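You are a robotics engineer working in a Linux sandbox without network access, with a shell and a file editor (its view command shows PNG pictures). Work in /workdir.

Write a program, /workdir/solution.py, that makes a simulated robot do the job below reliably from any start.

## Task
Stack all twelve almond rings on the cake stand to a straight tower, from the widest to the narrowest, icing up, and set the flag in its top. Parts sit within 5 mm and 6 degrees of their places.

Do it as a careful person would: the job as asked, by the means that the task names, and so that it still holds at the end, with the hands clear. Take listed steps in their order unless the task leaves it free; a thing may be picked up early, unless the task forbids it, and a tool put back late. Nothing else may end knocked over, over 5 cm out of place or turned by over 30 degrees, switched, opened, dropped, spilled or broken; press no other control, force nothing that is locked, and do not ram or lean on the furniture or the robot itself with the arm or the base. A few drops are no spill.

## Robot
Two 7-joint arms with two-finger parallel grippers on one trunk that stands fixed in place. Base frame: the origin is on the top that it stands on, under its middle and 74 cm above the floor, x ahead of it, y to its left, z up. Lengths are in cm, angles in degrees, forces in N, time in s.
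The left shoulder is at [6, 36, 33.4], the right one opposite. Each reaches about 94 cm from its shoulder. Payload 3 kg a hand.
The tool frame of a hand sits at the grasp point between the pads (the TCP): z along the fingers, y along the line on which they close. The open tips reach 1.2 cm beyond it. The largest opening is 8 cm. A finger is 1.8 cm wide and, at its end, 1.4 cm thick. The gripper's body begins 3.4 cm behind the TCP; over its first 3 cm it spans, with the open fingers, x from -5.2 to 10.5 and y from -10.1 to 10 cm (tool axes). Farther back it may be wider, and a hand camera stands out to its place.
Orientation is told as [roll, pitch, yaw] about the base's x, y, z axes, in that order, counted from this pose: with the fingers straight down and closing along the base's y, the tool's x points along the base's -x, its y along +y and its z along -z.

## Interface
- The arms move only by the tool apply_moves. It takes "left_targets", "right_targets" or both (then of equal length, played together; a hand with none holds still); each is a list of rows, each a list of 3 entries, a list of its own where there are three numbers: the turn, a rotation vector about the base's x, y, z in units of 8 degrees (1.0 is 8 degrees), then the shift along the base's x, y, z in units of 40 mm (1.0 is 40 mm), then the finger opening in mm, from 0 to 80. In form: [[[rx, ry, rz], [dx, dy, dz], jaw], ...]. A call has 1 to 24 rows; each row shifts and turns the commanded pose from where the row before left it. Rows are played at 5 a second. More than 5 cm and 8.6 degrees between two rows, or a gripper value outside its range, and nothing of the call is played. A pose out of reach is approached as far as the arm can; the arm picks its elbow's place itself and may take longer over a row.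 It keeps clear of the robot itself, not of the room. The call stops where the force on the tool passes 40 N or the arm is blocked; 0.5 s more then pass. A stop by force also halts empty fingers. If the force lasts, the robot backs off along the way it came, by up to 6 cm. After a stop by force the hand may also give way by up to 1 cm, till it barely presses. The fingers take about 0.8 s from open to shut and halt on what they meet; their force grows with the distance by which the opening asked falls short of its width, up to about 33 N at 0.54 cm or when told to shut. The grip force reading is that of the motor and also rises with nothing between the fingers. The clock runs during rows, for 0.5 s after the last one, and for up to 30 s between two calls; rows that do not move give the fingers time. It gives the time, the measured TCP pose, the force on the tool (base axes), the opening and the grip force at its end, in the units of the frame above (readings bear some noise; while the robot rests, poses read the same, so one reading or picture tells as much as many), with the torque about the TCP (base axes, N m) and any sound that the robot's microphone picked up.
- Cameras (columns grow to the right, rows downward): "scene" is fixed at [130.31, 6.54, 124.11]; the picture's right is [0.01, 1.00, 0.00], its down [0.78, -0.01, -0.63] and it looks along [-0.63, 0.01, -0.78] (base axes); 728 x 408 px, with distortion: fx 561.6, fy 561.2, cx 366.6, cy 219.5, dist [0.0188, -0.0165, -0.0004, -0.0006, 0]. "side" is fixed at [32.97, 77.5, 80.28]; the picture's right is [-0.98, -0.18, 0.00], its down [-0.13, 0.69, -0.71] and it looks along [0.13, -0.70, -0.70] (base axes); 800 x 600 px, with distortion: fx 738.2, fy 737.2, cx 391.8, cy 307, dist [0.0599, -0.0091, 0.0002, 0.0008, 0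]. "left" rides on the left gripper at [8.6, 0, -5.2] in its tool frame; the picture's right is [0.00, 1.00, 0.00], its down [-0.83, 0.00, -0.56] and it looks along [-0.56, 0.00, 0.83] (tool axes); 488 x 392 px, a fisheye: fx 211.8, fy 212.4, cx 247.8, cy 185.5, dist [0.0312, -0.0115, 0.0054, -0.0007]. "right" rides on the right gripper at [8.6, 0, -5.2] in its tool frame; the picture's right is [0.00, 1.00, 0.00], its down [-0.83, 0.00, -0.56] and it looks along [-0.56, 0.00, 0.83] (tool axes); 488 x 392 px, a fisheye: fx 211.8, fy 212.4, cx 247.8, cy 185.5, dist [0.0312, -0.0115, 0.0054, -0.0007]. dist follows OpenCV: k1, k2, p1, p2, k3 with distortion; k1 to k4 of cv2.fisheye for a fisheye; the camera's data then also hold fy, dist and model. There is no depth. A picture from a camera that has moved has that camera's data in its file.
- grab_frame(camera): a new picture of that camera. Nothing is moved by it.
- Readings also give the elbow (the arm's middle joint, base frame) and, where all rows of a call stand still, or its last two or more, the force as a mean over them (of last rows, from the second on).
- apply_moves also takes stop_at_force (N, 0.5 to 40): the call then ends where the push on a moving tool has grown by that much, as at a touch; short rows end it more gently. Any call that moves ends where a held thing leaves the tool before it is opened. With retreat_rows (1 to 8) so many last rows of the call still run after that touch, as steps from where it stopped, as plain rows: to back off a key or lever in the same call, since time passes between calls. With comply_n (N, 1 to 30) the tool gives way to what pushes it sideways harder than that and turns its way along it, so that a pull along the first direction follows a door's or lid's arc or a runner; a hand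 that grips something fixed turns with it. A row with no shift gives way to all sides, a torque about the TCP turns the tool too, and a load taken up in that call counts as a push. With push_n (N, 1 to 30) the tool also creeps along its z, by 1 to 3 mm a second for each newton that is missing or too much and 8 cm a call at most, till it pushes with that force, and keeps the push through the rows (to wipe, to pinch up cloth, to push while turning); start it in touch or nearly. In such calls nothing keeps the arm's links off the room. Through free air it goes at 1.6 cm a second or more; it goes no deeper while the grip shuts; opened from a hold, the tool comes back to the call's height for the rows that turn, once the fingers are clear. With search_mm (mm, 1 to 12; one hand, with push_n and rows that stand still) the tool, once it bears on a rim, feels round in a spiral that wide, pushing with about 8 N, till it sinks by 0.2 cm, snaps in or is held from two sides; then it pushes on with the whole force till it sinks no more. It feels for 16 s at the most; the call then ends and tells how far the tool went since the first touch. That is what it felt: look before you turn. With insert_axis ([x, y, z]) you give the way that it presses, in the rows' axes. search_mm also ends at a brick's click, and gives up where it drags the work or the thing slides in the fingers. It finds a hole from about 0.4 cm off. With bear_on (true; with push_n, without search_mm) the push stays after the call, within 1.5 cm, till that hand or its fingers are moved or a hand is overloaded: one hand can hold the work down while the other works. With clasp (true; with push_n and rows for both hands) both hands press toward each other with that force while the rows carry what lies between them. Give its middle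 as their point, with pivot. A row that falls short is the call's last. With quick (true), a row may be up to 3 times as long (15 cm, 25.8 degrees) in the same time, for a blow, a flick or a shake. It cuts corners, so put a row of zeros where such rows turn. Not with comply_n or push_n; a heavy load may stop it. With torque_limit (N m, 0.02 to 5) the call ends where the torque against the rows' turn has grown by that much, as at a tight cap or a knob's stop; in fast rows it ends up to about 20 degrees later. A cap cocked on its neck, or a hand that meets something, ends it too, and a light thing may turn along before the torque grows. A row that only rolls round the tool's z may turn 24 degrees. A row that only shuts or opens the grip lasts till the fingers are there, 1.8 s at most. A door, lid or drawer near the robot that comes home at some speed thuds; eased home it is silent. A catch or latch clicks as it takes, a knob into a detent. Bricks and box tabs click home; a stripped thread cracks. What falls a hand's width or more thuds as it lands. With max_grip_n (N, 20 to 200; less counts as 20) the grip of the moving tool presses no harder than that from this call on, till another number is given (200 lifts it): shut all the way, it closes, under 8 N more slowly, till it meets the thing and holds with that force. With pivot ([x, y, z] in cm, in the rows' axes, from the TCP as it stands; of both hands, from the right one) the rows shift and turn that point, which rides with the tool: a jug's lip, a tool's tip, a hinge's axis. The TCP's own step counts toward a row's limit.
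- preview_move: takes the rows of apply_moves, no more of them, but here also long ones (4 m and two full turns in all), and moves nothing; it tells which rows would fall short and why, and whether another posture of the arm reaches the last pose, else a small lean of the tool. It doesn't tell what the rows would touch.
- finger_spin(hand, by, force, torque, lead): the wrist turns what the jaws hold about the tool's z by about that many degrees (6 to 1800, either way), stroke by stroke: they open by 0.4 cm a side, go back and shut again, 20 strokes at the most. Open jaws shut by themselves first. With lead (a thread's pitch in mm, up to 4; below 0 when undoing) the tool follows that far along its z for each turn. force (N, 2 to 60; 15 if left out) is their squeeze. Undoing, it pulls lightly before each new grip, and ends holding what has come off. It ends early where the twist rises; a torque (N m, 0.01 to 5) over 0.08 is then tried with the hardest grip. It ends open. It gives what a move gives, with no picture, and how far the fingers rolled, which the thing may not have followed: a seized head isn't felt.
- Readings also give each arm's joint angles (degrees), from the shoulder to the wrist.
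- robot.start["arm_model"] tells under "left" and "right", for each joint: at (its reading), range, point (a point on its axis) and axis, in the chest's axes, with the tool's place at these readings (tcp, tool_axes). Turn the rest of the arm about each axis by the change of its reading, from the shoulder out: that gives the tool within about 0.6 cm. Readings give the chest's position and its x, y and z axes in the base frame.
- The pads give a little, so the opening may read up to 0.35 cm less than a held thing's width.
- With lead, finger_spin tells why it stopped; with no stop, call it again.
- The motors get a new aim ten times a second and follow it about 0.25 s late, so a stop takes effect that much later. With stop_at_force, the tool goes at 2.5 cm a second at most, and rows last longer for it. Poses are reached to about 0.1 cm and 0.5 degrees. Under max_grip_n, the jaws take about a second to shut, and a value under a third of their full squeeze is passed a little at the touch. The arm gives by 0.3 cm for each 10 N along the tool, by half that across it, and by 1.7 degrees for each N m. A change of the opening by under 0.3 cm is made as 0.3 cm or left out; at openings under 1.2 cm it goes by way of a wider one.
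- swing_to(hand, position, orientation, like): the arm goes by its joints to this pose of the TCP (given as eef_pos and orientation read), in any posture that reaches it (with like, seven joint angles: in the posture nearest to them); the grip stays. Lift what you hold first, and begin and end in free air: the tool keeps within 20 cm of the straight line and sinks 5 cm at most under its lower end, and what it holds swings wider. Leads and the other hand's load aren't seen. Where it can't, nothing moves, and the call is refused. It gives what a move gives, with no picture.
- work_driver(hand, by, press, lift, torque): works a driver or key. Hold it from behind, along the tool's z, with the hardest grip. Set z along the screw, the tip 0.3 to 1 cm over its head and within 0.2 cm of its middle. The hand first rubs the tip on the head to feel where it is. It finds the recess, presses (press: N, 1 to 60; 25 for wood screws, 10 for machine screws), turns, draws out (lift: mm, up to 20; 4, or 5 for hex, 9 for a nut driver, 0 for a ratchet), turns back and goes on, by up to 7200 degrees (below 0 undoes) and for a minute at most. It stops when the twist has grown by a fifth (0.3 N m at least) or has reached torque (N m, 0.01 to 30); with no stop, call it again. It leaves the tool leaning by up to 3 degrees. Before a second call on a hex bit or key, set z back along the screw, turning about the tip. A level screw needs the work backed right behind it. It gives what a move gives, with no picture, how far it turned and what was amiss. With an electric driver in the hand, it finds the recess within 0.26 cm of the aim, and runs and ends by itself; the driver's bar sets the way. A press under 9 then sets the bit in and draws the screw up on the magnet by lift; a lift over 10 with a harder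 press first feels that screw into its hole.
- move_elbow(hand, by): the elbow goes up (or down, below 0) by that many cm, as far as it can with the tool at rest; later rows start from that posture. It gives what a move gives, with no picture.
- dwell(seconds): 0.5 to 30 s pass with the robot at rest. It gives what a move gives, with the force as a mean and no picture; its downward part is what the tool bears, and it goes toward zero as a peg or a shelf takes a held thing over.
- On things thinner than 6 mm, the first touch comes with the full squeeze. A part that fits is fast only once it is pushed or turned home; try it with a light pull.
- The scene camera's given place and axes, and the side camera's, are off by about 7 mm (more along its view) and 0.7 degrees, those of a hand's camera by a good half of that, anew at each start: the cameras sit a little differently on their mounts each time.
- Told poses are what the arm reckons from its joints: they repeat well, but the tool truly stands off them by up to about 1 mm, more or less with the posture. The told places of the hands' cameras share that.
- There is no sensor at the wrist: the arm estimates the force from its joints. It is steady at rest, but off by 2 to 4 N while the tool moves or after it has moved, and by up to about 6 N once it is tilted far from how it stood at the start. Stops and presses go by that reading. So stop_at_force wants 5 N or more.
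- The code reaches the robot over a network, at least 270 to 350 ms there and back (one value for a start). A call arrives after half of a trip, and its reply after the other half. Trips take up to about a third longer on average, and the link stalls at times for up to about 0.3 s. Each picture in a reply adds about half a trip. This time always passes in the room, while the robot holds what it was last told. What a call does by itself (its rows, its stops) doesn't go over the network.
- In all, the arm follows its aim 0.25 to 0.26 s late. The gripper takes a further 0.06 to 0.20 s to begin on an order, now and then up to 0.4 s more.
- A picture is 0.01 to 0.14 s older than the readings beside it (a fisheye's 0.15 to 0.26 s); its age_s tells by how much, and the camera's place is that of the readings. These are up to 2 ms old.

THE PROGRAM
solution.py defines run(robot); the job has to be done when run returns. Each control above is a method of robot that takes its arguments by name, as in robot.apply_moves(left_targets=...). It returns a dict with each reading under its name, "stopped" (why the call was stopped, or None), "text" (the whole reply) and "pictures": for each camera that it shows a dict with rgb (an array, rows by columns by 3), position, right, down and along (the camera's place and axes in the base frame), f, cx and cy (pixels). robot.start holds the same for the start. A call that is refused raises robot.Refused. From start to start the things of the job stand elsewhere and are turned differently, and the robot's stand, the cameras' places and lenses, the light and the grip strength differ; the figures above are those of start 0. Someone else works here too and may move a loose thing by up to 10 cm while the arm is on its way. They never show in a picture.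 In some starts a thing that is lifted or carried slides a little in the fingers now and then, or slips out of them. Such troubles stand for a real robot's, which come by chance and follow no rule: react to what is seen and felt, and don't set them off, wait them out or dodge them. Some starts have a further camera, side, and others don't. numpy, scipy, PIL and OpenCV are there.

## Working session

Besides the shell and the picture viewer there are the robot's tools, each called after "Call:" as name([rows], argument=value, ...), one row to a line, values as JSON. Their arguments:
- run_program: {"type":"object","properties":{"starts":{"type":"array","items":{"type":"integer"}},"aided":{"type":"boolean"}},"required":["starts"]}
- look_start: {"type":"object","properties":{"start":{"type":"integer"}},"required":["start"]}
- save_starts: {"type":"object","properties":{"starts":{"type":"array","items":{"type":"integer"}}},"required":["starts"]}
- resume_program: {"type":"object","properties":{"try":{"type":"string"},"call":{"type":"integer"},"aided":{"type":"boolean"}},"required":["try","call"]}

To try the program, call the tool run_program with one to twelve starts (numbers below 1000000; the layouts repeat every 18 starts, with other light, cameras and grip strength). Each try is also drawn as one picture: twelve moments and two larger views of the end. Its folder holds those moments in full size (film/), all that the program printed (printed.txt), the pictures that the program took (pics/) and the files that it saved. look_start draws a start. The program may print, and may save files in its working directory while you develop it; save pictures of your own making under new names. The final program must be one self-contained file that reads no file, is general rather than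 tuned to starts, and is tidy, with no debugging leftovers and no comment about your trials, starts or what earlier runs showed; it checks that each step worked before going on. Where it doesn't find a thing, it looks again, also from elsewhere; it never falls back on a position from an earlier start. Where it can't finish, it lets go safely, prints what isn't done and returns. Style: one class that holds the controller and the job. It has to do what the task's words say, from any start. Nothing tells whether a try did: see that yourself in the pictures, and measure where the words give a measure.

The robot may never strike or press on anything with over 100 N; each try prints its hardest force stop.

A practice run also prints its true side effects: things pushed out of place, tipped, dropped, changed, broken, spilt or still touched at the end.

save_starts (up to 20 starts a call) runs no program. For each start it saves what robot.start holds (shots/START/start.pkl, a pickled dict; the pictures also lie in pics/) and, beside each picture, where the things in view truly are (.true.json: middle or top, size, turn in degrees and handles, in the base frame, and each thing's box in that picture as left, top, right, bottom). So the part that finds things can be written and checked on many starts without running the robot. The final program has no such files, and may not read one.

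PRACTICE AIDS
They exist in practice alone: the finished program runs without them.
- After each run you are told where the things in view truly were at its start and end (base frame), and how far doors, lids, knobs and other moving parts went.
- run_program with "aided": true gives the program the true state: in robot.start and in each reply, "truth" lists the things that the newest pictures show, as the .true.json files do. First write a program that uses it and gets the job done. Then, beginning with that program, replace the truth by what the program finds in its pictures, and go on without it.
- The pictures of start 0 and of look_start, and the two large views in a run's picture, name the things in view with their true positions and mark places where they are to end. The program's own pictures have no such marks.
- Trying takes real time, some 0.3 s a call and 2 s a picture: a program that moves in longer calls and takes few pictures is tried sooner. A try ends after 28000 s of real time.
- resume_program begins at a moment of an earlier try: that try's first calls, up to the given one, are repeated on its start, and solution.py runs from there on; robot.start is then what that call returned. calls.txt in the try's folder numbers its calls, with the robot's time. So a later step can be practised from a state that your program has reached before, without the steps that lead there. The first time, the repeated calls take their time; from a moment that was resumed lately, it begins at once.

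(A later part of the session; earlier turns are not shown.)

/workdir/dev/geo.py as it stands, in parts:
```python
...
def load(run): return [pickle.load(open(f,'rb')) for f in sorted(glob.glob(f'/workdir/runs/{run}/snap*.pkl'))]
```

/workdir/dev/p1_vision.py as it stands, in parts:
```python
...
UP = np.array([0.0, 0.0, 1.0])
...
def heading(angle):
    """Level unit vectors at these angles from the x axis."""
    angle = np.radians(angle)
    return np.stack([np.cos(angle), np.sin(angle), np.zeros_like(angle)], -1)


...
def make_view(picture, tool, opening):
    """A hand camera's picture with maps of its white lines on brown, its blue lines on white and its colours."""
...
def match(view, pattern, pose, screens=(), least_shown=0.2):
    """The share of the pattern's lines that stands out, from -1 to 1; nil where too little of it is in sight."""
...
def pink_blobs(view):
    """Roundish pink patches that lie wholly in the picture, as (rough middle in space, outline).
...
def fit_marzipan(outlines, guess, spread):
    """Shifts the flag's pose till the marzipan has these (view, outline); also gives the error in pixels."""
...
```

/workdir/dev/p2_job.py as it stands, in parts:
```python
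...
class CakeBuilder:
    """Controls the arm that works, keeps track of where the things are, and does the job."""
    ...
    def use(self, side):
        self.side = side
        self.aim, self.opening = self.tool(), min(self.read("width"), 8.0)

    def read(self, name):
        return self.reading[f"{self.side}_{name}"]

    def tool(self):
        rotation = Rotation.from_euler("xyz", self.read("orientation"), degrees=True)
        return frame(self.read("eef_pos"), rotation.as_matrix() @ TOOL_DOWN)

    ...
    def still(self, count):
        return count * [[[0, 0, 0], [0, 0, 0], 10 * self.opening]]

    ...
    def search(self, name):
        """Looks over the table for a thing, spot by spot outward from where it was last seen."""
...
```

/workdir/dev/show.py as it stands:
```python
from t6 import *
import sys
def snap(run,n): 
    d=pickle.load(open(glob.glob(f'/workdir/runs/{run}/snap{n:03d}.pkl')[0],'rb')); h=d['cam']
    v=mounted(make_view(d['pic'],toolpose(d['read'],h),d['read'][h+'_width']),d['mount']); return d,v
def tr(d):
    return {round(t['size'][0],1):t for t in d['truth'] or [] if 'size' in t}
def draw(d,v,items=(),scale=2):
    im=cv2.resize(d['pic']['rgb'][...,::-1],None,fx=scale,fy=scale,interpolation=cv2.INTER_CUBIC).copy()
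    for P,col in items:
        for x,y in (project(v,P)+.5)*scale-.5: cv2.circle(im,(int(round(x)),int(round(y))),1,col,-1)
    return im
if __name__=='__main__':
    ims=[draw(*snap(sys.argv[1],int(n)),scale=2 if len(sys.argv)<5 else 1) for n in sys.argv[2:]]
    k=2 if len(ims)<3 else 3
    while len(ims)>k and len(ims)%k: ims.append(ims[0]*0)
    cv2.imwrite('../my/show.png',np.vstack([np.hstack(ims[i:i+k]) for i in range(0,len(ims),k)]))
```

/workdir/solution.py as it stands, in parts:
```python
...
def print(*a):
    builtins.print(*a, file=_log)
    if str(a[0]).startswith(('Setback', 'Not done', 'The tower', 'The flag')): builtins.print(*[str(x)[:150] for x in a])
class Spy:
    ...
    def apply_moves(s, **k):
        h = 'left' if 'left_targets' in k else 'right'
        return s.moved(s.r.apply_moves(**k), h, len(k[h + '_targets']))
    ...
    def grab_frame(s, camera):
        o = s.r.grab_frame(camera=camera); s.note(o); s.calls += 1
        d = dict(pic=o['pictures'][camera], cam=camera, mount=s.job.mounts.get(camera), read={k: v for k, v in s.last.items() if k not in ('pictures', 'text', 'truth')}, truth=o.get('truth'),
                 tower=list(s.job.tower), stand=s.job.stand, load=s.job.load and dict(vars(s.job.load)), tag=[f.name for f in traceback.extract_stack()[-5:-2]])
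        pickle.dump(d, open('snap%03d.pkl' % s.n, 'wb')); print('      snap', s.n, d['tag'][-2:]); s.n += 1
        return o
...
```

```bash
cd /workdir/dev && for f in e17 e18 e19 e20 e21; do echo "## $f"; head -c 1100 $f.py; echo; done; ls ../runs | tr '\n' ' ' | tail -c 900
```

```text
## e17
import time
def run(robot):
    s = CakeBuilder(robot); s.take_arm('left')
    rng = np.random.default_rng(SEED)
    things = {round(t['size'][0], 1): t for t in robot.start['truth'] if t['name'] == 'almond ring'}
    for D, bear in ((9.2, 90), (8.4, 120)):
        if D not in things: print(D, 'not listed'); continue
        t = things[D]; first = True; out = []
        for cap in [20] * 8 + [22, 22, 24, 24, 26, 26, 28, 28, 30, 30, 33, 33, 36, 40]:
            b = bear + rng.uniform(-10, 10)
            R = hand_rotation(b + (90 if D == 8.4 else -90), 0)
            g = frame(np.r_[t['centre'][:2], 1.8] + heading(b) * (D - 1.68) / 2, R)
            s.opening = 2.48
            try:
                if first:
                    s.travel(shifted(g, UP * 20)); s.move(shifted(g, UP * 2)); first = False
                    s.move(g, pace=.5, stop_at_force=8)
                s.play(s.still(2) + s.rows([g], 5, 5) + s.still(1))
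                s.opening = 0; s.play(s.still(6), max_grip_n=cap)
            except Setback as e: print(str(e)[:80])
            if s.reading.get('heard') or s.readi
## e18
import collections
def run(robot):
    s = CakeBuilder(robot); s.use('left'); rng = np.random.default_rng(1)
    def width():
        v = s.look(); b = max(pink_blobs(v), key=lambda b: b[1][0] + b[1][12], default=None)
        return None if b is None else round(float(b[1][0] + b[1][12]), 1)
    print('before', width())
    for ask, wide, n in PLAN:
        out = collections.Counter()
        for k in range(n):
            s.opening = wide; rows = s.still(2); s.opening = ask; rows += s.still(3)
            try: s.play(rows, max_grip_n=20)
            except Setback as e: out['STOP'] += 1
            out[(s.read('width'), round(s.read('finger_force')))] += 1
        with suppress(Setback): s.set_fingers(2.0, 2)
        print(ask, wide, sorted(out.items(), key=str), width())

## e19
import collections
def run(robot):
    s = CakeBuilder(robot); s.use('left'); rng = np.random.default_rng(1)
    def width():
        v = s.look(); ys, xs = np.nonzero(v.pink[150:330, 170:330]); return int(np.ptp(xs)), int(np.ptp(ys))
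    centre = s.tool()[:3, 3] - UP * 4.2
    s.opening = 4.2; s.rise(8)
    R = hand_rotation(YAW, LEAN)
    g = frame(centre + UP * 0.5 - R[:, 2] * 0.9, R)
    s.move(shifted(backed(g, 5), UP * 6)); s.move(backed(g, 5))
    s.move(g, pace=.5, stop_at_force=8)
    print('before', width(), s.read('eef_pos'), s.read('joint angles'), [t for t in s.robot.grab_frame(camera='left')['truth'] if 'flag' in t['name']][0]['centre'])
    for ask, wide, n in PLAN:
        out = []
        for k in range(n):
            s.opening = wide; rows = s.still(2); s.opening = ask; rows += s.still(3)
            try: s.play(rows, max_grip_n=20)
            except Setback as e: out.append('STOP')
            out.append('%.2f/%.0f' % (s.read('width'), s.read('finger_force')))
        with suppress(Setback): s.set_fingers(4.2, 2)
        print(ask, ' '.join(out) if n < 12 else so
## e20
def run(robot):
    s = CakeBuilder(robot); s.use('left'); rng = np.random.default_rng(SEED)
    g = s.aim; log = []
    old = s.set_fingers
    def spy(o, w=3):
        try: return old(o, w)
        finally:
            if o < 1: log.append('%.3f:%.2f/%.1f%s' % (o, s.read('width'), s.read('finger_force'), '!' * bool(s.reading['stopped'])))
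    s.set_fingers = spy
    for h in HEIGHTS:
        s.pinch_stick()
        s.rise(h, pace=1)
        s.move(g, pace=.5, stop_at_force=8)
        s.set_fingers(2.6, 3)
        log.append('|')
    print(' '.join(log))
    s.rise(6); s.look()

## e21
def run(robot):
    s = CakeBuilder(robot); s.use('left'); rng = np.random.default_rng(0)
    for wide in np.arange(0.75, 3.3, 0.1):
        out = []
        for k in range(8):
            a = s.set_fingers(wide, 2)[0]
            out.append((s.set_fingers(0.4, 3)[0] - 0.4, a - wide))
        print('%.2f' % wide, ' '.join('%d' % round(100 * e) for e, _ in out), '|', ' '.join('%d' % round(100 * e) for _, e in out[:4]))

021_start3 022_start3 022_start5 023_start0 024_start4 024_start5 024_start6 024_start8 025_start6 026_start6 027_start6 028_start6 029_start6 030_start6 031_start6 032_start6 033_start1 033_start3 033_start6 033_start7 034_start6 035_start6 036_start6 037_start6 038_start10 038_start11 038_start13 038_start15 038_start16 038_start9 039_start9 040_start9 041_start9 042_start9 043_start9 044_start9 045_start9 046_start9 047_start9 048_start9 049_start17 049_start19 049_start20 049_start21 049_start30 049_start9 050_start17 051_start17 052_start17 053_start17 054_start17 055_start17 056_start17 057_start17 058_start22 058_start23 058_start24 058_start25 058_start26 058_start27 059_start31 059_start32 059_start33 059_start34 059_start35 059_start36 060_start31 060_start37 060_start38 060_start39 060_start40 060_start41 060_start42 060_start43 060_start44 060_start45 060_start46 060_start47 
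```

```bash
cd /workdir/dev && cat > e25.py <<'E'
def run(robot):
    s = CakeBuilder(robot); s.use('left')
    def rd(o): return '%.2f/%.1f%s' % (o['left_width'], o['left_finger_force'], '!' * bool(o['stopped']))
    for ask, wait in ((0.25, 4), (0.25, 10), (0.24, 4), (0.23, 4)):
        out = []
        for k in range(8):
            s.opening = ask
            t = s.reading['clock']
            o = robot.apply_moves(left_targets=s.still(wait), max_grip_n=20); a = rd(o) + '@%.1f' % (o['clock'] - t)
            o = robot.dwell(seconds=1.0); a += '>' + rd(o)
            o = robot.apply_moves(left_targets=s.still(3)); a += '>' + rd(o)
            out.append(a)
            s.opening = 2.6; s.reading = robot.apply_moves(left_targets=s.still(2), max_grip_n=20)
        print(ask, wait, '  '.join(out))
    print(o['text'][:300])
E
cat p1_vision.py p2_job.py e25.py > ../solution.py
```

```text
(no output)
```

Call:
resume_program(try="060_start42", call=273, aided=true)

```text
start 42: the program ran to its end; ended at 680 s after 128 calls; force stops 0; side effects: none; picture: runs/061_start42/film.png
truly, at the start (base frame, cm): china cake stand middle [37.1, 6.7, 1.7], turned 45.0 degrees; almond ring middle [8.8, -15.1, 1.1], turned 47.0 degrees; almond ring middle [57.5, 37.3, 1.1], turned 90.0 degrees; almond ring middle [28.8, -13.9, 1.1], turned 121.0 degrees; almond ring middle [61.1, 17.9, 1.1], turned 164.0 degrees; almond ring middle [70.4, 29.4, 1.1], turned -159.0 degrees; almond ring middle [17.0, -2.4, 1.1], turned 62.0 degrees; almond ring middle [47.4, 27.1, 1.1], turned -85.0 degrees; almond ring middle [18.8, -27.0, 1.1], turned -54.0 degrees; almond ring middle [8.8, -15.1, 1.1], turned -17.0 degrees; almond ring middle [57.5, 37.3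, 1.1], turned 26.0 degrees; almond ring middle [28.8, -13.9, 1.1], turned 57.0 degrees; almond ring middle [61.1, 17.9, 1.1], turned 100.0 degrees; marzipan top with flag middle [51.9, 18.9, 4.2], turned 63.0 degrees; almond ring tray middle [58.7, 27.4, 0.7], turned 53.0 degrees
truly, at the end (base frame, cm): china cake stand middle [37.1, 6.7, 1.7], turned 45.0 degrees; almond ring middle [37.1, 6.7, 4.1], turned 61.0 degrees; almond ring middle [37.1, 6.6, 5.4], turned 51.0 degrees; almond ring middle [37.2, 6.7, 6.7], turned 139.0 degrees; almond ring middle [37.1, 6.7, 8.0], turned 141.0 degrees; almond ring middle [37.2, 6.6, 9.3], turned 155.0 degrees; almond ring middle [37.1, 6.7, 10.5], turned 113.0 degrees; almond ring middle [37.1, 6.7, 11.8], turned -120.0 degrees; almond ring middle [37.2, 6.6, 13.1], turned -21.0 degrees; almond ring middle [37.2, 6.7, 14.4], turned 22.0 degrees; almond ring middle [37.1, 6.6, 15.7], turned -20.0 degrees; almond ring middle [37.1, 6.7, 17.0], turned 72.0 degrees; almond ring middle [37.1, 6.7, 18.3], turned 70.0 degrees; marzipan top with flag middle [51.9, 18.9, 4.2], turned 62.0 degrees; almond ring tray middle [58.7, 27.5, 0.7], turned 53.0 degrees; chocolate ball middle [53.5, 26.0, -34.1], turned 45.0 degrees
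0.25 4 0.26/0.6@6.4>0.26/0.2>0.26/0.2  0.26/1.2@3.1>0.26/1.1>0.26/1.4  0.84/0.2@2.3>0.26/2.0>0.26/2.0  0.79/0.1@2.7>0.26/1.2>0.26/1.1  0.53/0.1@2.8>0.46/0.0>0.26/0.2  0.26/0.0@2.8>0.29/0.0>0.29/0.0  0.26/0.0@2.7>0.26/0.1>0.26/0.0  0.55/0.0@2.7>0.53/0.1>0.48/0.2
0.25 10 0.26/2.2@3.4>0.26/2.1>0.26/1.2  0.26/1.3@4.3>0.26/0.9>0.26/0.9  0.79/0.0@3.9>0.95/0.5>0.26/0.1  0.26/1.3@4.2>0.26/1.0>0.26/0.9  0.26/0.8@4.3>0.26/0.8>0.26/1.2  0.26/0.2@3.5>0.26/0.4>0.26/0.2  0.42/0.1@3.4>0.42/0.0>0.42/0.1  1.17/0.0@4.1>0.26/1.6>0.26/2.1
0.24 4 0.44/0.0@2.8>0.55/0.1>0.26/1.5  1.12/0.1@2.7>0.26/0.5>0.26/0.2  0.26/0.1@2.2>0.26/0.0>0.26/0.0  0.26/2.4@3.0>0.26/2.4>0.26/2.0  0.44/0.1@2.7>0.29/0.1>0.29/0.0  0.33/0.1@3.2>0.33/0.0>0.33/0.1  0.26/3.1!@1.9>0.26/2.7>0.26/2.7  1.10/0.3@2.4>0.26/2.8>0.26/2.4
0.23 4 0.26/0.1@2.3>0.26/0.3>0.26/0.6  0.26/2.5@3.1>0.26/3.0>0.26/2.8  0.44/0.0@3.1>0.24/2.5>0.24/2.8  1.17/0.2@2.7>1.10/0.1>0.44/0.0  0.44/0.1@2.7>0.53/0.1>0.37/0.1  0.44/0.1@2.9>0.26/2.6>0.26/2.5  0.44/0.0@3.1>0.24/2.5>0.24/2.8  1.10/0.1@2.7>0.37/0.0>0.37/0.2
clock: 678.5
left_eef_pos: [51.12, 17.63, 6.32]
left_orientation: [-0.1, -0.1, -115.9]
left_force: [0.1, -1.0, -1.6]
left_mean force: [0.11, -0.95, -1.57]
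left_ft_torque: [0.26, 0.01, -0.04]
left_width: 0.37
left_finger_force: 0.2
left_joint angles: [25.0, 20.5, -2.5, 139.0, 2.8, 20.7, -95.8]
left_e
```

```bash
cd /workdir/dev && cat > e25.py <<'E'
def run(robot):
    s = CakeBuilder(robot); s.use('left')
    def width():
        o = robot.grab_frame(camera='left'); v = make_view(o['pictures']['left'], s.tool(), 2.6)
        ys, xs = np.nonzero(v.pink[150:330, 170:330]); t = [t for t in o['truth'] if 'flag' in t['name']][0]
        return int(np.ptp(xs)), int(np.ptp(ys)), int(len(xs)), {k: v for k, v in t.items() if k not in ('name', 'box', 'centre', 'yaw')}
    print(width())
    for ask in (0.22, 0.2, 0.18, 0.16, 0.14, 0.12, 0.1):
        out = []
        for k in range(5):
            s.opening = ask
            o = robot.apply_moves(left_targets=s.still(8), max_grip_n=20); out.append('%.2f/%.1f%s' % (o['left_width'], o['left_finger_force'], '!' * bool(o['stopped'])))
            s.opening = 2.6; s.reading = robot.apply_moves(left_targets=s.still(2), max_grip_n=20)
        print(ask, ' '.join(out), width())
E
cat p1_vision.py p2_job.py e25.py > ../solution.py
```

```text
(no output)
```

Call:
resume_program(try="060_start42", call=273, aided=true)

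```text
start 42: the program ran to its end; ended at 606 s after 78 calls; force stops 0; side effects: ringcake flag broken; picture: runs/062_start42/film.png
truly, at the start (base frame, cm): china cake stand middle [37.1, 6.7, 1.7], turned 45.0 degrees; almond ring middle [8.8, -15.1, 1.1], turned 47.0 degrees; almond ring middle [57.5, 37.3, 1.1], turned 90.0 degrees; almond ring middle [28.8, -13.9, 1.1], turned 121.0 degrees; almond ring middle [61.1, 17.9, 1.1], turned 164.0 degrees; almond ring middle [70.4, 29.4, 1.1], turned -159.0 degrees; almond ring middle [17.0, -2.4, 1.1], turned 62.0 degrees; almond ring middle [47.4, 27.1, 1.1], turned -85.0 degrees; almond ring middle [18.8, -27.0, 1.1], turned -54.0 degrees; almond ring middle [8.8, -15.1, 1.1], turned -17.0 degrees; almond ring middle [57.5, 37.3, 1.1], turned 26.0 degrees; almond ring middle [28.8, -13.9, 1.1], turned 57.0 degrees; almond ring middle [61.1, 17.9, 1.1], turned 100.0 degrees; marzipan top with flag middle [51.9, 18.9, 4.2], turned 63.0 degrees; almond ring tray middle [58.7, 27.4, 0.7], turned 53.0 degrees
truly, at the end (base frame, cm): china cake stand middle [37.1, 6.7, 1.7], turned 45.0 degrees; almond ring middle [37.1, 6.7, 4.1], turned 61.0 degrees; almond ring middle [37.1, 6.6, 5.4], turned 51.0 degrees; almond ring middle [37.2, 6.7, 6.7], turned 139.0 degrees; almond ring middle [37.1, 6.7, 8.0], turned 141.0 degrees; almond ring middle [37.2, 6.6, 9.3], turned 155.0 degrees; almond ring middle [37.1, 6.7, 10.5], turned 113.0 degrees; almond ring middle [37.1, 6.7, 11.8], turned -120.0 degrees; almond ring middle [37.2, 6.6, 13.1], turned -21.0 degrees; almond ring middle [37.2, 6.7, 14.4], turned 22.0 degrees; almond ring middle [37.1, 6.6, 15.7], turned -20.0 degrees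; almond ring middle [37.1, 6.7, 17.0], turned 72.0 degrees; almond ring middle [37.1, 6.7, 18.3], turned 70.0 degrees; marzipan top with flag middle [51.9, 18.9, 4.2], turned 60.0 degrees; almond ring tray middle [58.7, 27.5, 0.7], turned 53.0 degrees; chocolate ball middle [53.5, 26.0, -34.1], turned 45.0 degrees
(52, 51, 1914, {'size': [6.5, 3.2, 7.6], 'tilt': 0, 'foot_top_z': [0.4, 8.0]})
0.22 0.24/2.9 0.26/0.9 0.24/3.2 0.24/3.1 0.44/0.0 (51, 51, 1987, {'size': [6.5, 3.2, 7.6], 'tilt': 0, 'foot_top_z': [0.4, 8.0]})
0.2 0.26/1.6 0.22/28.8! 0.22/1.1 0.29/0.1 0.24/0.1 (45, 52, 1748, {'size': [6.5, 3.2, 7.6], 'tilt': 0, 'foot_top_z': [0.4, 8.0]})
0.18 0.22/29.0 0.22/2.8 0.22/28.5 0.77/0.1 0.75/0.0 (46, 52, 1711, {'size': [6.5, 3.2, 7.6], 'tilt': 0, 'foot_top_z': [0.4, 8.0]})
0.16 0.24/0.0 0.22/3.0 0.22/4.1 0.22/3.5 0.22/3.4 (45, 52, 1668, {'size': [6.5, 3.2, 7.6], 'tilt': 0, 'foot_top_z': [0.4, 8.0]})
0.14 0.22/17.4 0.22/18.0 0.22/17.5 0.22/18.0 0.22/17.6 (45, 51, 1614, {'size': [6.5, 3.2, 7.6], 'tilt': 0, 'foot_top_z': [0.4, 8.0]})
0.12 0.22/17.4 0.22/17.4 0.22/17.9 0.22/17.6 0.22/18.1 (45, 51, 1522, {'size': [6.5, 3.2, 7.6], 'tilt': 0, 'foot_top_z': [0.4, 8.0]})
0.1 0.22/17.7 0.22/17.5 0.22/17.4 0.22/17.5 0.22/17.5 (45, 52, 1387, {'size': [6.5, 3.2, 7.6], 'tilt': 0, 'foot_top_z': [0.4, 8.0]})
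```

```bash
cd /workdir/runs && for d in 039 040 041 042 043 044 045 046 047 048; do echo "## $d"; head -c 1500 ${d}_start9/printed.txt; done
```

```text
## 039
before (np.float64(56.6), np.float64(56.6))
0.34 [(0.3, 0.0), (0.42, 0.1), (0.3, 0.0), (0.42, 0.1)] shut (np.float64(56.6), np.float64(56.6)) open (np.float64(56.6), np.float64(57.6))
0.3 [(0.3, 0.0), (0.42, 0.2), (0.25, 1.2), (0.25, 0.8)] shut (np.float64(55.6), np.float64(56.6)) open (np.float64(56.6), np.float64(56.6))
0.26 [(0.25, 1.0), (0.25, 1.6), (0.25, 1.1), (0.25, 1.1)] shut (np.float64(55.6), np.float64(55.6)) open (np.float64(56.6), np.float64(55.6))
0.22 [(0.25, 2.4), (0.25, 8.2), (0.25, 2.8), (0.25, 2.1)] shut (np.float64(55.6), np.float64(56.6)) open (np.float64(56.6), np.float64(56.6))
Traceback (most recent call last):
  File "solution.py", line 1301, in run
    out.append(s.set_fingers(ask, 4))
               ~~~~~~~~~~~~~^^^^^^^^
  File "solution.py", line 781, in set_fingers
    self.play(self.still(wait), max_grip_n=20)
    ~~~~~~~~~^^^^^^^^^^^^^^^^^^^^^^^^^^^^^^^^^
  File "solution.py", line 768, in play
    raise Setback(f"the move was cut short ({self.reading['stopped'] or 'out of reach'})")
<run_path>.Setback: the move was cut short (stopped in row 4 (left hand): the held thing left the tool; the commanded pose is now the measured one)
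## 040
before 55.6
0.1 [(0.2, 17.9, 46.6), (0.2, 18.6, 47.6), (0.2, 18.1, 46.6), (0.2, 18.6, 47.6), (0.2, 18.3, 46.6), (0.2, 18.2, 47.6), (0.2, 18.2, 46.6), (0.2, 18.4, 46.6), (0.2, 18.3, 47.6), (0.2, 18.6, 46.6)]
0.05 [(0.2, 18.7, 46.6), (0.2, 17.9, 46.6), (0.2, 18.2, 47.6), (0.2, 18.1, 46.6)]
0 [(0.2, 18.4, 47.6), (0.2, 18.2, 47.6), (0.2, 18.4, 46.6), (0.2, 18.2, 46.6)]
## 041
before 55.6
0.26 2.5 [((0.25, 1), 4), ((0.25, 2), 4), ((0.25, 3), 1), ((0.3, 0), 8), ((0.35, 0), 1), ((0.4, 0), 3), ((0.42, 0), 9)] 56.6
0.24 2.5 [('STOP', 2), ((0.25, 0), 1), ((0.25, 1), 9), ((0.25, 2), 14), ((0.25, 3), 5), ((0.25, 4), 2), ((0.25, 5), 1), ((0.25, 6), 1), ((0.3, 0), 2), ((0.35, 0), 6), ((0.38, 0), 1), ((0.4, 0), 7), ((0.42, 0), 1)] None
0.24 1.3 [((0.25, 1), 5), ((0.25, 2), 4), ((0.25, 5), 1), ((0.25, 6), 2), ((0.3, 0), 7), ((0.33, 0), 2), ((0.35, 0), 1), ((0.4, 0), 4), ((0.42, 0), 4)] None
0.22 2.5 [('STOP', 1), ((0.23, 4), 5), ((0.23, 5), 4), ((0.23, 6), 4), ((0.25, 0), 5), ((0.25, 1), 4), ((0.25, 12), 1), ((0.25, 2), 2), ((0.25, 3), 3), ((0.25, 4), 2), ((0.25, 9), 1), ((0.28, 0), 6), ((0.3, 0), 5), ((0.33, 0), 2), ((0.35, 0), 2), ((0.38, 0), 3), ((0.4, 0), 1)] None
0.2 2.5 [((0.23, 16), 1), ((0.23, 4), 8), ((0.23, 5), 12), ((0.23, 6), 3), ((0.25, 0), 3), ((0.25, 1), 1), ((0.25, 2), 1), ((0.28, 0), 1)] None
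0.18 2.5 [((0.2, 14), 1), ((0.2, 2), 2), ((0.2, 6), 4), ((0.2, 7), 1), ((0.2, 8), 4), ((0.2, 9), 1), ((0.23, 10), 1), ((0.28, 0), 1)] None
0.14 2.5 [((0.2, 18), 9), ((0.2, 19), 1)] None
## 042
Traceback (most recent call last):
  File "solution.py", line 1300, in run
    s.move(shifted(backed(g, 5), UP * 6)); s.move(backed(g, 5))
                                           ~~~~~~^^^^^^^^^^^^^^
  File "solution.py", line 774, in move
    self.play(rows[first:first + 24], **options)
    ~~~~~~~~~^^^^^^^^^^^^^^^^^^^^^^^^^^^^^^^^^^^
  File "solution.py", line 768, in play
    raise Setback(f"the move was cut short ({self.reading['stopped'] or 'out of reach'})")
<run_path>.Setback: the move was cut short (stopped in row 3 (left hand): the force on the tool passed its limit at 40 N (the readings are from after the stop); the commanded pose is now the measured one)
## 043
before (68, 68) [53.39, 16.96, 3.03] [8.1, 53.1, 17.8, 87.5, -13.7, 92.1, 6.6] [53.7, 18.7, 4.2]
3.15 3.10/0 3.12/1 3.15/0 3.15/0 3.20/0 (68, 68)
3.1 3.10/1 3.10/1 3.10/1 3.10/0 3.15/0 (68, 67)
3.05 3.08/2 2.95/6 3.08/2 2.95/7 STOP 3.05/2 (67, 67)
3.0 2.95/7 3.00/0 3.00/0 3.00/0 3.00/0 (65, 68)
2.95 2.95/2 2.95/1 2.98/0 2.98/0 2.98/0 (65, 67)
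2.9 2.92/1 2.90/1 3.05/0 3.08/0 2.90/2 (65, 67)
2.85 3.00/0 2.90/2 3.00/0 3.00/0 3.00/0 (64, 67)
2.8 STOP 2.80/5 STOP 2.80/5 2.83/4 2.83/4 2.83/5 (65, 68)
2.7 STOP 2.45/33 2.75/1 2.62/7 2.75/1 2.73/2 (61, 68)
## 044
1 (0.25, 6.9) 6.4 [53.5, 18.8, 5.2] 0 -> [53.6, 18.7, 4.2] 0 63.0 None
1.5 (0.25, 2.2) 2.3 [53.6, 18.7, 5.7] 0 -> [53.6, 18.7, 4.2] 0 63.0 None
2 (0.25, 5.2) 4.6 [53.5, 18.7, 6.3] 0 -> [53.6, 18.8, 4.2] 0 62.0 None
2.5 (0.25, 5.6) 5.2 [53.7, 18.8, 6.7] 0 -> [53.5, 18.7, 4.2] 0 64.0 None
2.5 (0.25, 2.4) 2.5 [53.5, 18.6, 6.7] 0 -> [53.7, 18.8, 4.2] 0 63.0 None
3 (0.25, 2.8) 2.6 [53.5, 18.8, 7.2] 0 -> [53.5, 18.8, 4.2] 0 64.0 None
3 (0.25, 1.8) 1.2 [53.3, 18.8, 7.2] 1 -> [53.4, 18.8, 4.2] 0 72.0 None
3 (0.23, 2.3) 2.4 [53.4, 18.8, 7.2] 0 -> [53.4, 18.8, 4.2] 0 68.0 None
3 (0.23, 2.4) 2.9 [53.3, 18.7, 7.2] 0 -> [53.5, 18.9, 4.2] 0 67.0 None
## 045
0.255:0.30/0.1 0.252:0.30/0.1 0.250:0.25/6.9 | 0.255:0.25/2.8 | 0.255:0.30/0.1 0.252:0.28/0.1 0.250:0.25/5.6 | 0.255:0.33/0.1 0.252:0.33/0.1 0.250:0.30/0.0 0.247:0.30/0.0 0.244:0.30/0.1 0.242:0.30/0.0 0.239:0.25/1.7 | 0.255:0.25/1.4 0.252:0.28/0.0 0.250:0.30/0.0 0.247:0.25/6.3 | 0.255:0.25/2.2 | 0.255:0.25/2.3 | 0.255:0.25/1.9 | 0.255:0.25/1.4 0.252:0.30/0.0 0.250:0.30/0.0 0.247:0.35/0.1 0.244:0.25/2.2 | 0.255:0.35/0.0 0.252:0.30/0.2 0.250:0.30/0.1 0.247:0.30/0.0 0.244:0.33/0.0 0.242:0.25/5.7 | 0.255:0.25/2.2 | 0.255:0.25/1.5 0.252:0.30/0.1 0.250:0.30/0.0 0.247:0.30/0.0 0.244:0.33/0.0 0.242:0.42/0.0 0.239:0.25/4.7 | 0.255:0.25/2.2 | 0.255:0.25/1.1 0.252:0.30/0.1 0.250:0.25/0.9 0.247:0.30/0.1 0.244:0.30/0.0 0.242:0.33/0.1 0.239:0.30/0.1 0.236:0.30/0.1 0.233:0.25/6.7 | 0.255:0.30/0.1 0.252:0.30/0.0 0.250:0.40/0.1 0.247:0.35/0.1 0.244:0.30/0.1 0.242:0.25/9.1 | 0.255:0.40/0.0 0.252:0.30/0.1 0.250:0.25/4.8 |
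## 046
0.75 2 -5 2 0 2 -10 10 17 | 5 10 -5 10
0.85 -12 10 -5 -5 -2 10 7 10 | 10 -10 -5 8
0.95 0 -5 15 7 -10 -2 -5 13 | 5 2 -5 -2
1.05 5 7 15 10 0 2 5 13 | -3 0 2 0
1.15 5 5 5 13 10 -12 -7 7 | -3 0 0 0
1.25 -12 -10 2 10 -2 -12 -5 -5 | 2 2 -5 -2
1.35 -5 7 10 5 7 -7 10 -5 | 0 0 3 5
1.45 13 5 10 2 5 15 7 2 | 0 -2 0 -5
1.55 5 5 5 -10 17 7 10 15 | -3 0 0 0
1.65 17 -12 -7 -12 -10 7 0 2 | 0 3 3 -3
1.75 -12 -10 5 5 2 10 -2 -7 | -2 2 5 0
1.85 5 10 2 2 5 13 13 5 | -3 0 -5 -3
1.95 -10 2 5 0 15 15 -10 -10 | 0 -5 -2 0
2.05 5 0 5 2 10 17 -10 7 | -5 0 -5 0
2.15 -12 -12 -7 2 -10 2 -15 7 | 2 2 2 -3
2.25 15 10 7 15 10 10 17 -2 | 2 0 -5 2
2.35 7 7 13 7 7 13 -12 0 | 3 3 3 -2
2.45 -7 7 -12 0 0 10 10 0 | 5 -3 3 3
2.55 5 15 15 0 0 0 0 15 | 5 0 0 0
2.65 7 15 15 13 5 7 15 -10 | 0 2 0 0
2.75 17 13 7 10 20 2 10 5 | 5 2 -2 2
2.85 7 5 5 -2 5 2 10 -5 | 0 3 0 0
2.95 2 5 15 10 -2 -7 17 -12 | 0 -3 0 0
3.05 15 7 15 7 15 13 5 10 | 3 0 3 0
3.15 0 0 15 2 -7 7 -5 0 | -5 -5 -5 0
3.25 17 7 -10 -5 2 0 60 15 | -5 5 2 5
## 047
before 55.6
0.29 1.5 [((0.25, 0), 4), ((0.25, 1), 1), ((0.25, 2), 2), ((0.25, 3), 2), ((0.25, 4), 5), ((0.25, 5), 3), ((0.25, 7), 1), ((0.28, 0), 2), ((0.28, 1), 1), ((0.3, 0), 77), ((0.33, 0), 24), ((0.35, 0), 7), ((0.38, 0), 5), ((0.4, 0), 8), ((0.42, 0), 6), ((0.45, 0), 1), ((0.47, 0), 1)] 56.6
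0.27 1.5 [((0.25, 0), 5), ((0.25, 1), 2), ((0.25, 12), 1), ((0.25, 2), 3), ((0.25, 3), 1), ((0.25, 4), 4), ((0.25, 5), 2), ((0.25, 9), 1), ((0.28, 0), 3), ((0.3, 0), 82), ((0.33, 0), 15), ((0.35, 0), 15), ((0.38, 0), 2), ((0.4, 0), 10), ((0.42, 0), 1), ((0.45, 0), 3)] None
## 048
0.25 2.6 4 [(-1, 65), (0, 4), (1, 16), (2, 25), (3, 5), (4, 1), (5, 1), (6, 3)]
0.25 3.6 4 [(-1, 46), (0, 1), (1, 3), (2, 6), (3, 1), (5, 3)]
0.25 2.0 4 [(-1, 49), (1, 1), (2, 5), (5, 5)]
0.25 0.9 4 [(-1, 32), (1, 12), (2, 15), (4, 1)]
```

```bash
cd /workdir/dev && cat > t41.py <<'E'
from show import *
for run in sorted(glob.glob('/workdir/runs/0[56][09]_*')+glob.glob('/workdir/runs/049_*')):
    run=run.split('/')[-1]
    if run.startswith('050'): continue
    line=run
    for f in sorted(glob.glob(f'/workdir/runs/{run}/snap*.pkl'))[-14:]:
        d=pickle.load(open(f,'rb'))
        if d['tag'][-2:]!=['see_held_flag','see_marzipan']: continue
        d,v=snap(run,int(f[-7:-4])); t=tr(d).get(6.5)
        if not t: continue
        P=np.array(t['centre'])-heading(t['yaw'])*1.66-UP*2.23
        exp=v.tool@d['load']['pose']
        b=[b for b in pink_blobs(v) if np.linalg.norm(b[0]-exp[:3,3])<3]
        if not b: line+=' none'; continue
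        line+=' | slide %.2f'%(P-exp[:3,3])[2]
        for sp in ((.3,.3,.3),(.15,.15,1)):
            p=fit_marzipan([(v,b[0][1])],exp,sp)[0]; e=p[:3,3]-P
            line+=' (%.2f %+.2f)'%(np.hypot(*e[:2]),e[2])
    print(line)
E
python3 t41.py
```

```text
049_start17 | slide -0.04 (0.13 -0.06) (0.13 -0.06) | slide 0.01 (0.12 -0.09) (0.12 -0.09)
049_start19 | slide -0.03 (0.22 +0.14) (0.21 +0.13) | slide -0.07 (0.12 +0.22) (0.12 +0.22)
049_start20 | slide -0.08 (0.27 +0.24) (0.27 +0.24) | slide -0.16 (0.35 +0.20) (0.33 +0.19)
049_start21 | slide -0.08 (0.19 +0.17) (0.18 +0.16) | slide -0.10 (0.27 +0.16) (0.24 +0.13)
049_start30 | slide 0.05 (0.09 +0.04) (0.09 +0.04) | slide 0.10 (0.15 -0.02) (0.15 -0.03)
049_start9 | slide -0.06 (0.22 +0.07) (0.22 +0.05) | slide -0.10 (0.10 +0.03) (0.10 -0.01) | slide -0.07 (0.20 +0.02) (0.20 +0.02) | slide -0.01 (0.18 -0.09) (0.18 -0.09)
059_start31 | slide -0.35 (0.25 +0.10) (0.25 +0.10) | slide -0.03 (0.20 -0.09) (0.20 -0.10)
059_start32 | slide -0.25 (0.12 +0.14) (0.11 +0.13) | slide -0.11 (0.11 +0.06) (0.11 +0.06)
059_start33 | slide -0.17 (0.13 +0.08) (0.13 +0.08) | slide -0.09 (0.13 -0.05) (0.13 -0.05)
059_start34 | slide -0.19 (0.10 +0.09) (0.10 +0.08) | slide -0.09 (0.04 +0.04) (0.03 +0.04)
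059_start35 | slide -0.12 (0.16 +0.06) (0.15 +0.04) | slide 0.00 (0.13 -0.17) (0.14 -0.17)
059_start36 | slide -0.20 (0.15 +0.04) (0.15 +0.04) | slide -0.27 (0.14 +0.03) (0.14 +0.02)
060_start31 | slide -0.18 (0.12 +0.01) (0.12 +0.02) | slide 0.04 (0.16 -0.11) (0.15 -0.12)
060_start37 | slide -0.49 (0.42 +0.27) (0.42 +0.27) | slide -0.21 (0.25 +0.09) (0.25 +0.09)
060_start38 | slide -0.47 (0.24 +0.31) (0.23 +0.30) | slide -1.08 (0.28 +0.24) (0.22 +0.16) | slide -0.49 (0.13 +0.19) (0.14 +0.20) | slide -0.09 (0.22 +0.10) (0.22 +0.10)
060_start39 | slide -0.26 (0.22 +0.10) (0.22 +0.10) | slide -0.09 (0.17 -0.07) (0.17 -0.07)
060_start40 | slide -0.22 (0.06 +0.08) (0.06 +0.08) | slide -0.05 (0.09 +0.02) (0.08 +0.02)
060_start41 | slide -0.10 (0.19 -0.07) (0.19 -0.07) | slide 0.15 (0.07 -0.18) (0.07 -0.18)
060_start42 | slide -0.21 (0.18 -0.17) (0.16 -0.15) | slide 0.20 (0.20 -0.23) (0.20 -0.24)
060_start43 | slide -0.29 (0.33 +0.14) (0.33 +0.14) | slide -0.12 (0.34 +0.01) (0.33 +0.00)
060_start44 | slide -0.16 (0.26 +0.08) (0.26 +0.08) | slide -0.08 (0.30 +0.11) (0.29 +0.11)
060_start45 | slide -0.26 (0.25 +0.10) (0.25 +0.10) | slide -0.10 (0.23 -0.05) (0.22 -0.05)
060_start46 | slide -0.10 (0.31 +0.06) (0.30 +0.06) | slide -0.02 (0.32 -0.08) (0.32 -0.09)
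060_start47 | slide -0.34 (0.34 +0.10) (0.33 +0.09) | slide -0.07 (0.19 -0.01) (0.20 +0.00)
```

```bash
cd /workdir/dev && cat > errs.py <<'E'
import glob,pickle,sys,numpy as np
for pat in sys.argv[1:]:
  for run in sorted(glob.glob('/workdir/runs/'+pat)):
    T={}
    for f in sorted(glob.glob(run+'/snap*.pkl'))[-8:]:
        for t in pickle.load(open(f,'rb'))['truth'] or []:
            if 'size' in t and ('almond ring'==t['name'] or 'flag' in t['name'] or 'cake stand' in t['name']): T[round(t['size'][0],1)]=t
    if 19.0 not in T: continue
    c=np.array(T.pop(19.0)['centre'][:2]); f=T.pop(6.5); a=np.radians(f['yaw'])
    m=np.array(f['centre'][:2])-1.66*np.array([np.cos(a),np.sin(a)])
    print(run.split('/')[-1],'rings',len(T),'max %.2f'%max(np.linalg.norm(t['centre'][:2]-c) for t in T.values()),'tilt',max(t.get('tilt') or 0 for t in T.values()),'flag %.2f'%np.linalg.norm(m-c),'to top %.2f'%np.linalg.norm(m-T[5.2]['centre'][:2]),'z',f['centre'][2],'tilt',f.get('tilt'))
E
python3 errs.py '049_*' '059_*' '060_*'
```

```text
049_start17 rings 12 max 0.14 tilt 0 flag 0.08 to top 0.14 z 21.8 tilt 1
049_start19 rings 12 max 0.14 tilt 0 flag 0.14 to top 0.05 z 21.8 tilt 1
049_start20 rings 12 max 0.14 tilt 0 flag 0.14 to top 0.14 z 21.8 tilt 1
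049_start21 rings 12 max 0.14 tilt 0 flag 0.05 to top 0.05 z 21.8 tilt 0
049_start30 rings 12 max 0.14 tilt 0 flag 0.09 to top 0.07 z 21.8 tilt 0
049_start9 rings 12 max 0.14 tilt 0 flag 0.05 to top 0.05 z 21.8 tilt 1
059_start31 rings 12 max 0.10 tilt 0 flag 0.11 to top 0.11 z 21.8 tilt 1
059_start32 rings 12 max 0.14 tilt 0 flag 0.05 to top 0.05 z 21.8 tilt 1
059_start33 rings 12 max 0.10 tilt 0 flag 0.12 to top 0.12 z 21.8 tilt 0
059_start34 rings 12 max 0.14 tilt 0 flag 0.05 to top 0.11 z 21.8 tilt 1
059_start35 rings 12 max 0.10 tilt 0 flag 0.04 to top 0.07 z 21.8 tilt 0
059_start36 rings 12 max 0.14 tilt 0 flag 0.15 to top 0.05 z 21.8 tilt 1
060_start31 rings 12 max 0.14 tilt 0 flag 0.10 to top 0.08 z 21.8 tilt 0
060_start37 rings 12 max 0.10 tilt 0 flag 0.11 to top 0.11 z 21.8 tilt 1
060_start38 rings 12 max 0.22 tilt 0 flag 0.14 to top 0.14 z 21.8 tilt 1
060_start39 rings 12 max 0.14 tilt 0 flag 0.07 to top 0.09 z 21.8 tilt 0
060_start40 rings 12 max 0.14 tilt 0 flag 0.13 to top 0.04 z 21.8 tilt 0
060_start41 rings 12 max 0.14 tilt 0 flag 0.04 to top 0.13 z 21.8 tilt 1
060_start42 rings 12 max 0.14 tilt 0 flag 0.11 to top 0.11 z 21.8 tilt 1
060_start43 rings 12 max 0.20 tilt 0 flag 0.11 to top 0.05 z 21.8 tilt 0
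060_start44 rings 12 max 0.10 tilt 0 flag 0.19 to top 0.19 z 21.8 tilt 1
060_start45 rings 12 max 0.14 tilt 0 flag 0.04 to top 0.08 z 21.8 tilt 0
060_start46 rings 12 max 0.14 tilt 0 flag 0.08 to top 0.08 z 21.8 tilt 0
060_start47 rings 12 max 0.14 tilt 0 flag 0.07 to top 0.09 z 21.8 tilt 1
```

```bash
cd /workdir && python3 - <<'E'
import re,glob
n=0
for f in sorted(glob.glob('runs/0*/log.txt')):
    if int(f[5:8]) in range(50,59): continue
    L=open(f).read().split('\n'); D=None; n+=1
    for i,l in enumerate(L):
        m=re.match(r'== (ring (\S+)|flag)',l)
        if m: D=m[2] or 'flag'
        if l.startswith('   !!') and 'left the tool' in l and 'inject' not in l:
            mv=[x for x in L[i:i+4] if 'mv#' in x][0]; pv=[x for x in L[:i] if 'mv#' in x][-1]
            g=lambda x: re.search(r'\[(.*?)\]',x)[1]
            print(f.split('/')[1],D,re.search(r'row \d+',l)[0],'of',mv.split()[2],'from',g(pv),'to',g(mv),re.search(r'heard (.*?) \|',l)[1][:40])
print(n)
E
```

```text
024_start5 12.4 row 4 of 4 from 24.93, -18.86, 1.81 to 25.04, -18.8, 4.79 None
024_start5 8.4 row 8 of 20 from 18.98, -26.66, 4.98 to 29.1, -12.79, 5.74 None
024_start5 7.6 row 4 of 4 from 9.79, -18.02, 2.04 to 9.8, -17.98, 4.96 None
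024_start6 11.6 row 4 of 4 from 64.04, 21.71, 1.84 to 64.01, 21.76, 4.85 None
024_start6 8.4 row 3 of 4 from 16.73, -24.38, 2.06 to 16.87, -24.89, 3.13 crash
038_start10 9.2 row 5 of 14 from 51.64, 26.78, 4.69 to 49.94, 21.95, 11.16 None
038_start15 10.8 row 4 of 4 from 67.68, 23.79, 1.77 to 67.68, 23.86, 4.79 None
038_start15 8.4 row 4 of 4 from 20.79, -25.34, 2.08 to 20.74, -25.28, 5.03 None
038_start15 6.0 row 4 of 4 from 30.41, -14.19, 1.88 to 30.42, -14.2, 4.85 None
049_start19 10.0 row 4 of 4 from 16.92, -5.62, 1.88 to 16.91, -5.51, 4.93 None
049_start19 6.8 row 6 of 19 from 59.82, 34.05, 4.81 to 56.08, 25.46, 10.54 None
049_start21 14.0 row 4 of 4 from 13.14, -9.97, 1.89 to 13.19, -9.97, 4.9 None
049_start30 8.4 row 3 of 3 from 71.37, -33.2, 1.92 to 71.38, -33.19, 4.88 None
049_start30 6.0 row 8 of 17 from 61.22, -19.84, 4.84 to 51.4, -15.23, 14.75 thud
049_start9 14.0 row 5 of 18 from 16.55, -15.0, 4.81 to 24.22, -10.26, 5.27 None
059_start35 6.0 row 4 of 4 from 30.57, -16.08, 1.71 to 30.54, -16.04, 4.75 None
060_start31 5.2 row 3 of 3 from 59.82, 19.27, 1.76 to 59.78, 19.27, 4.72 None
43
```

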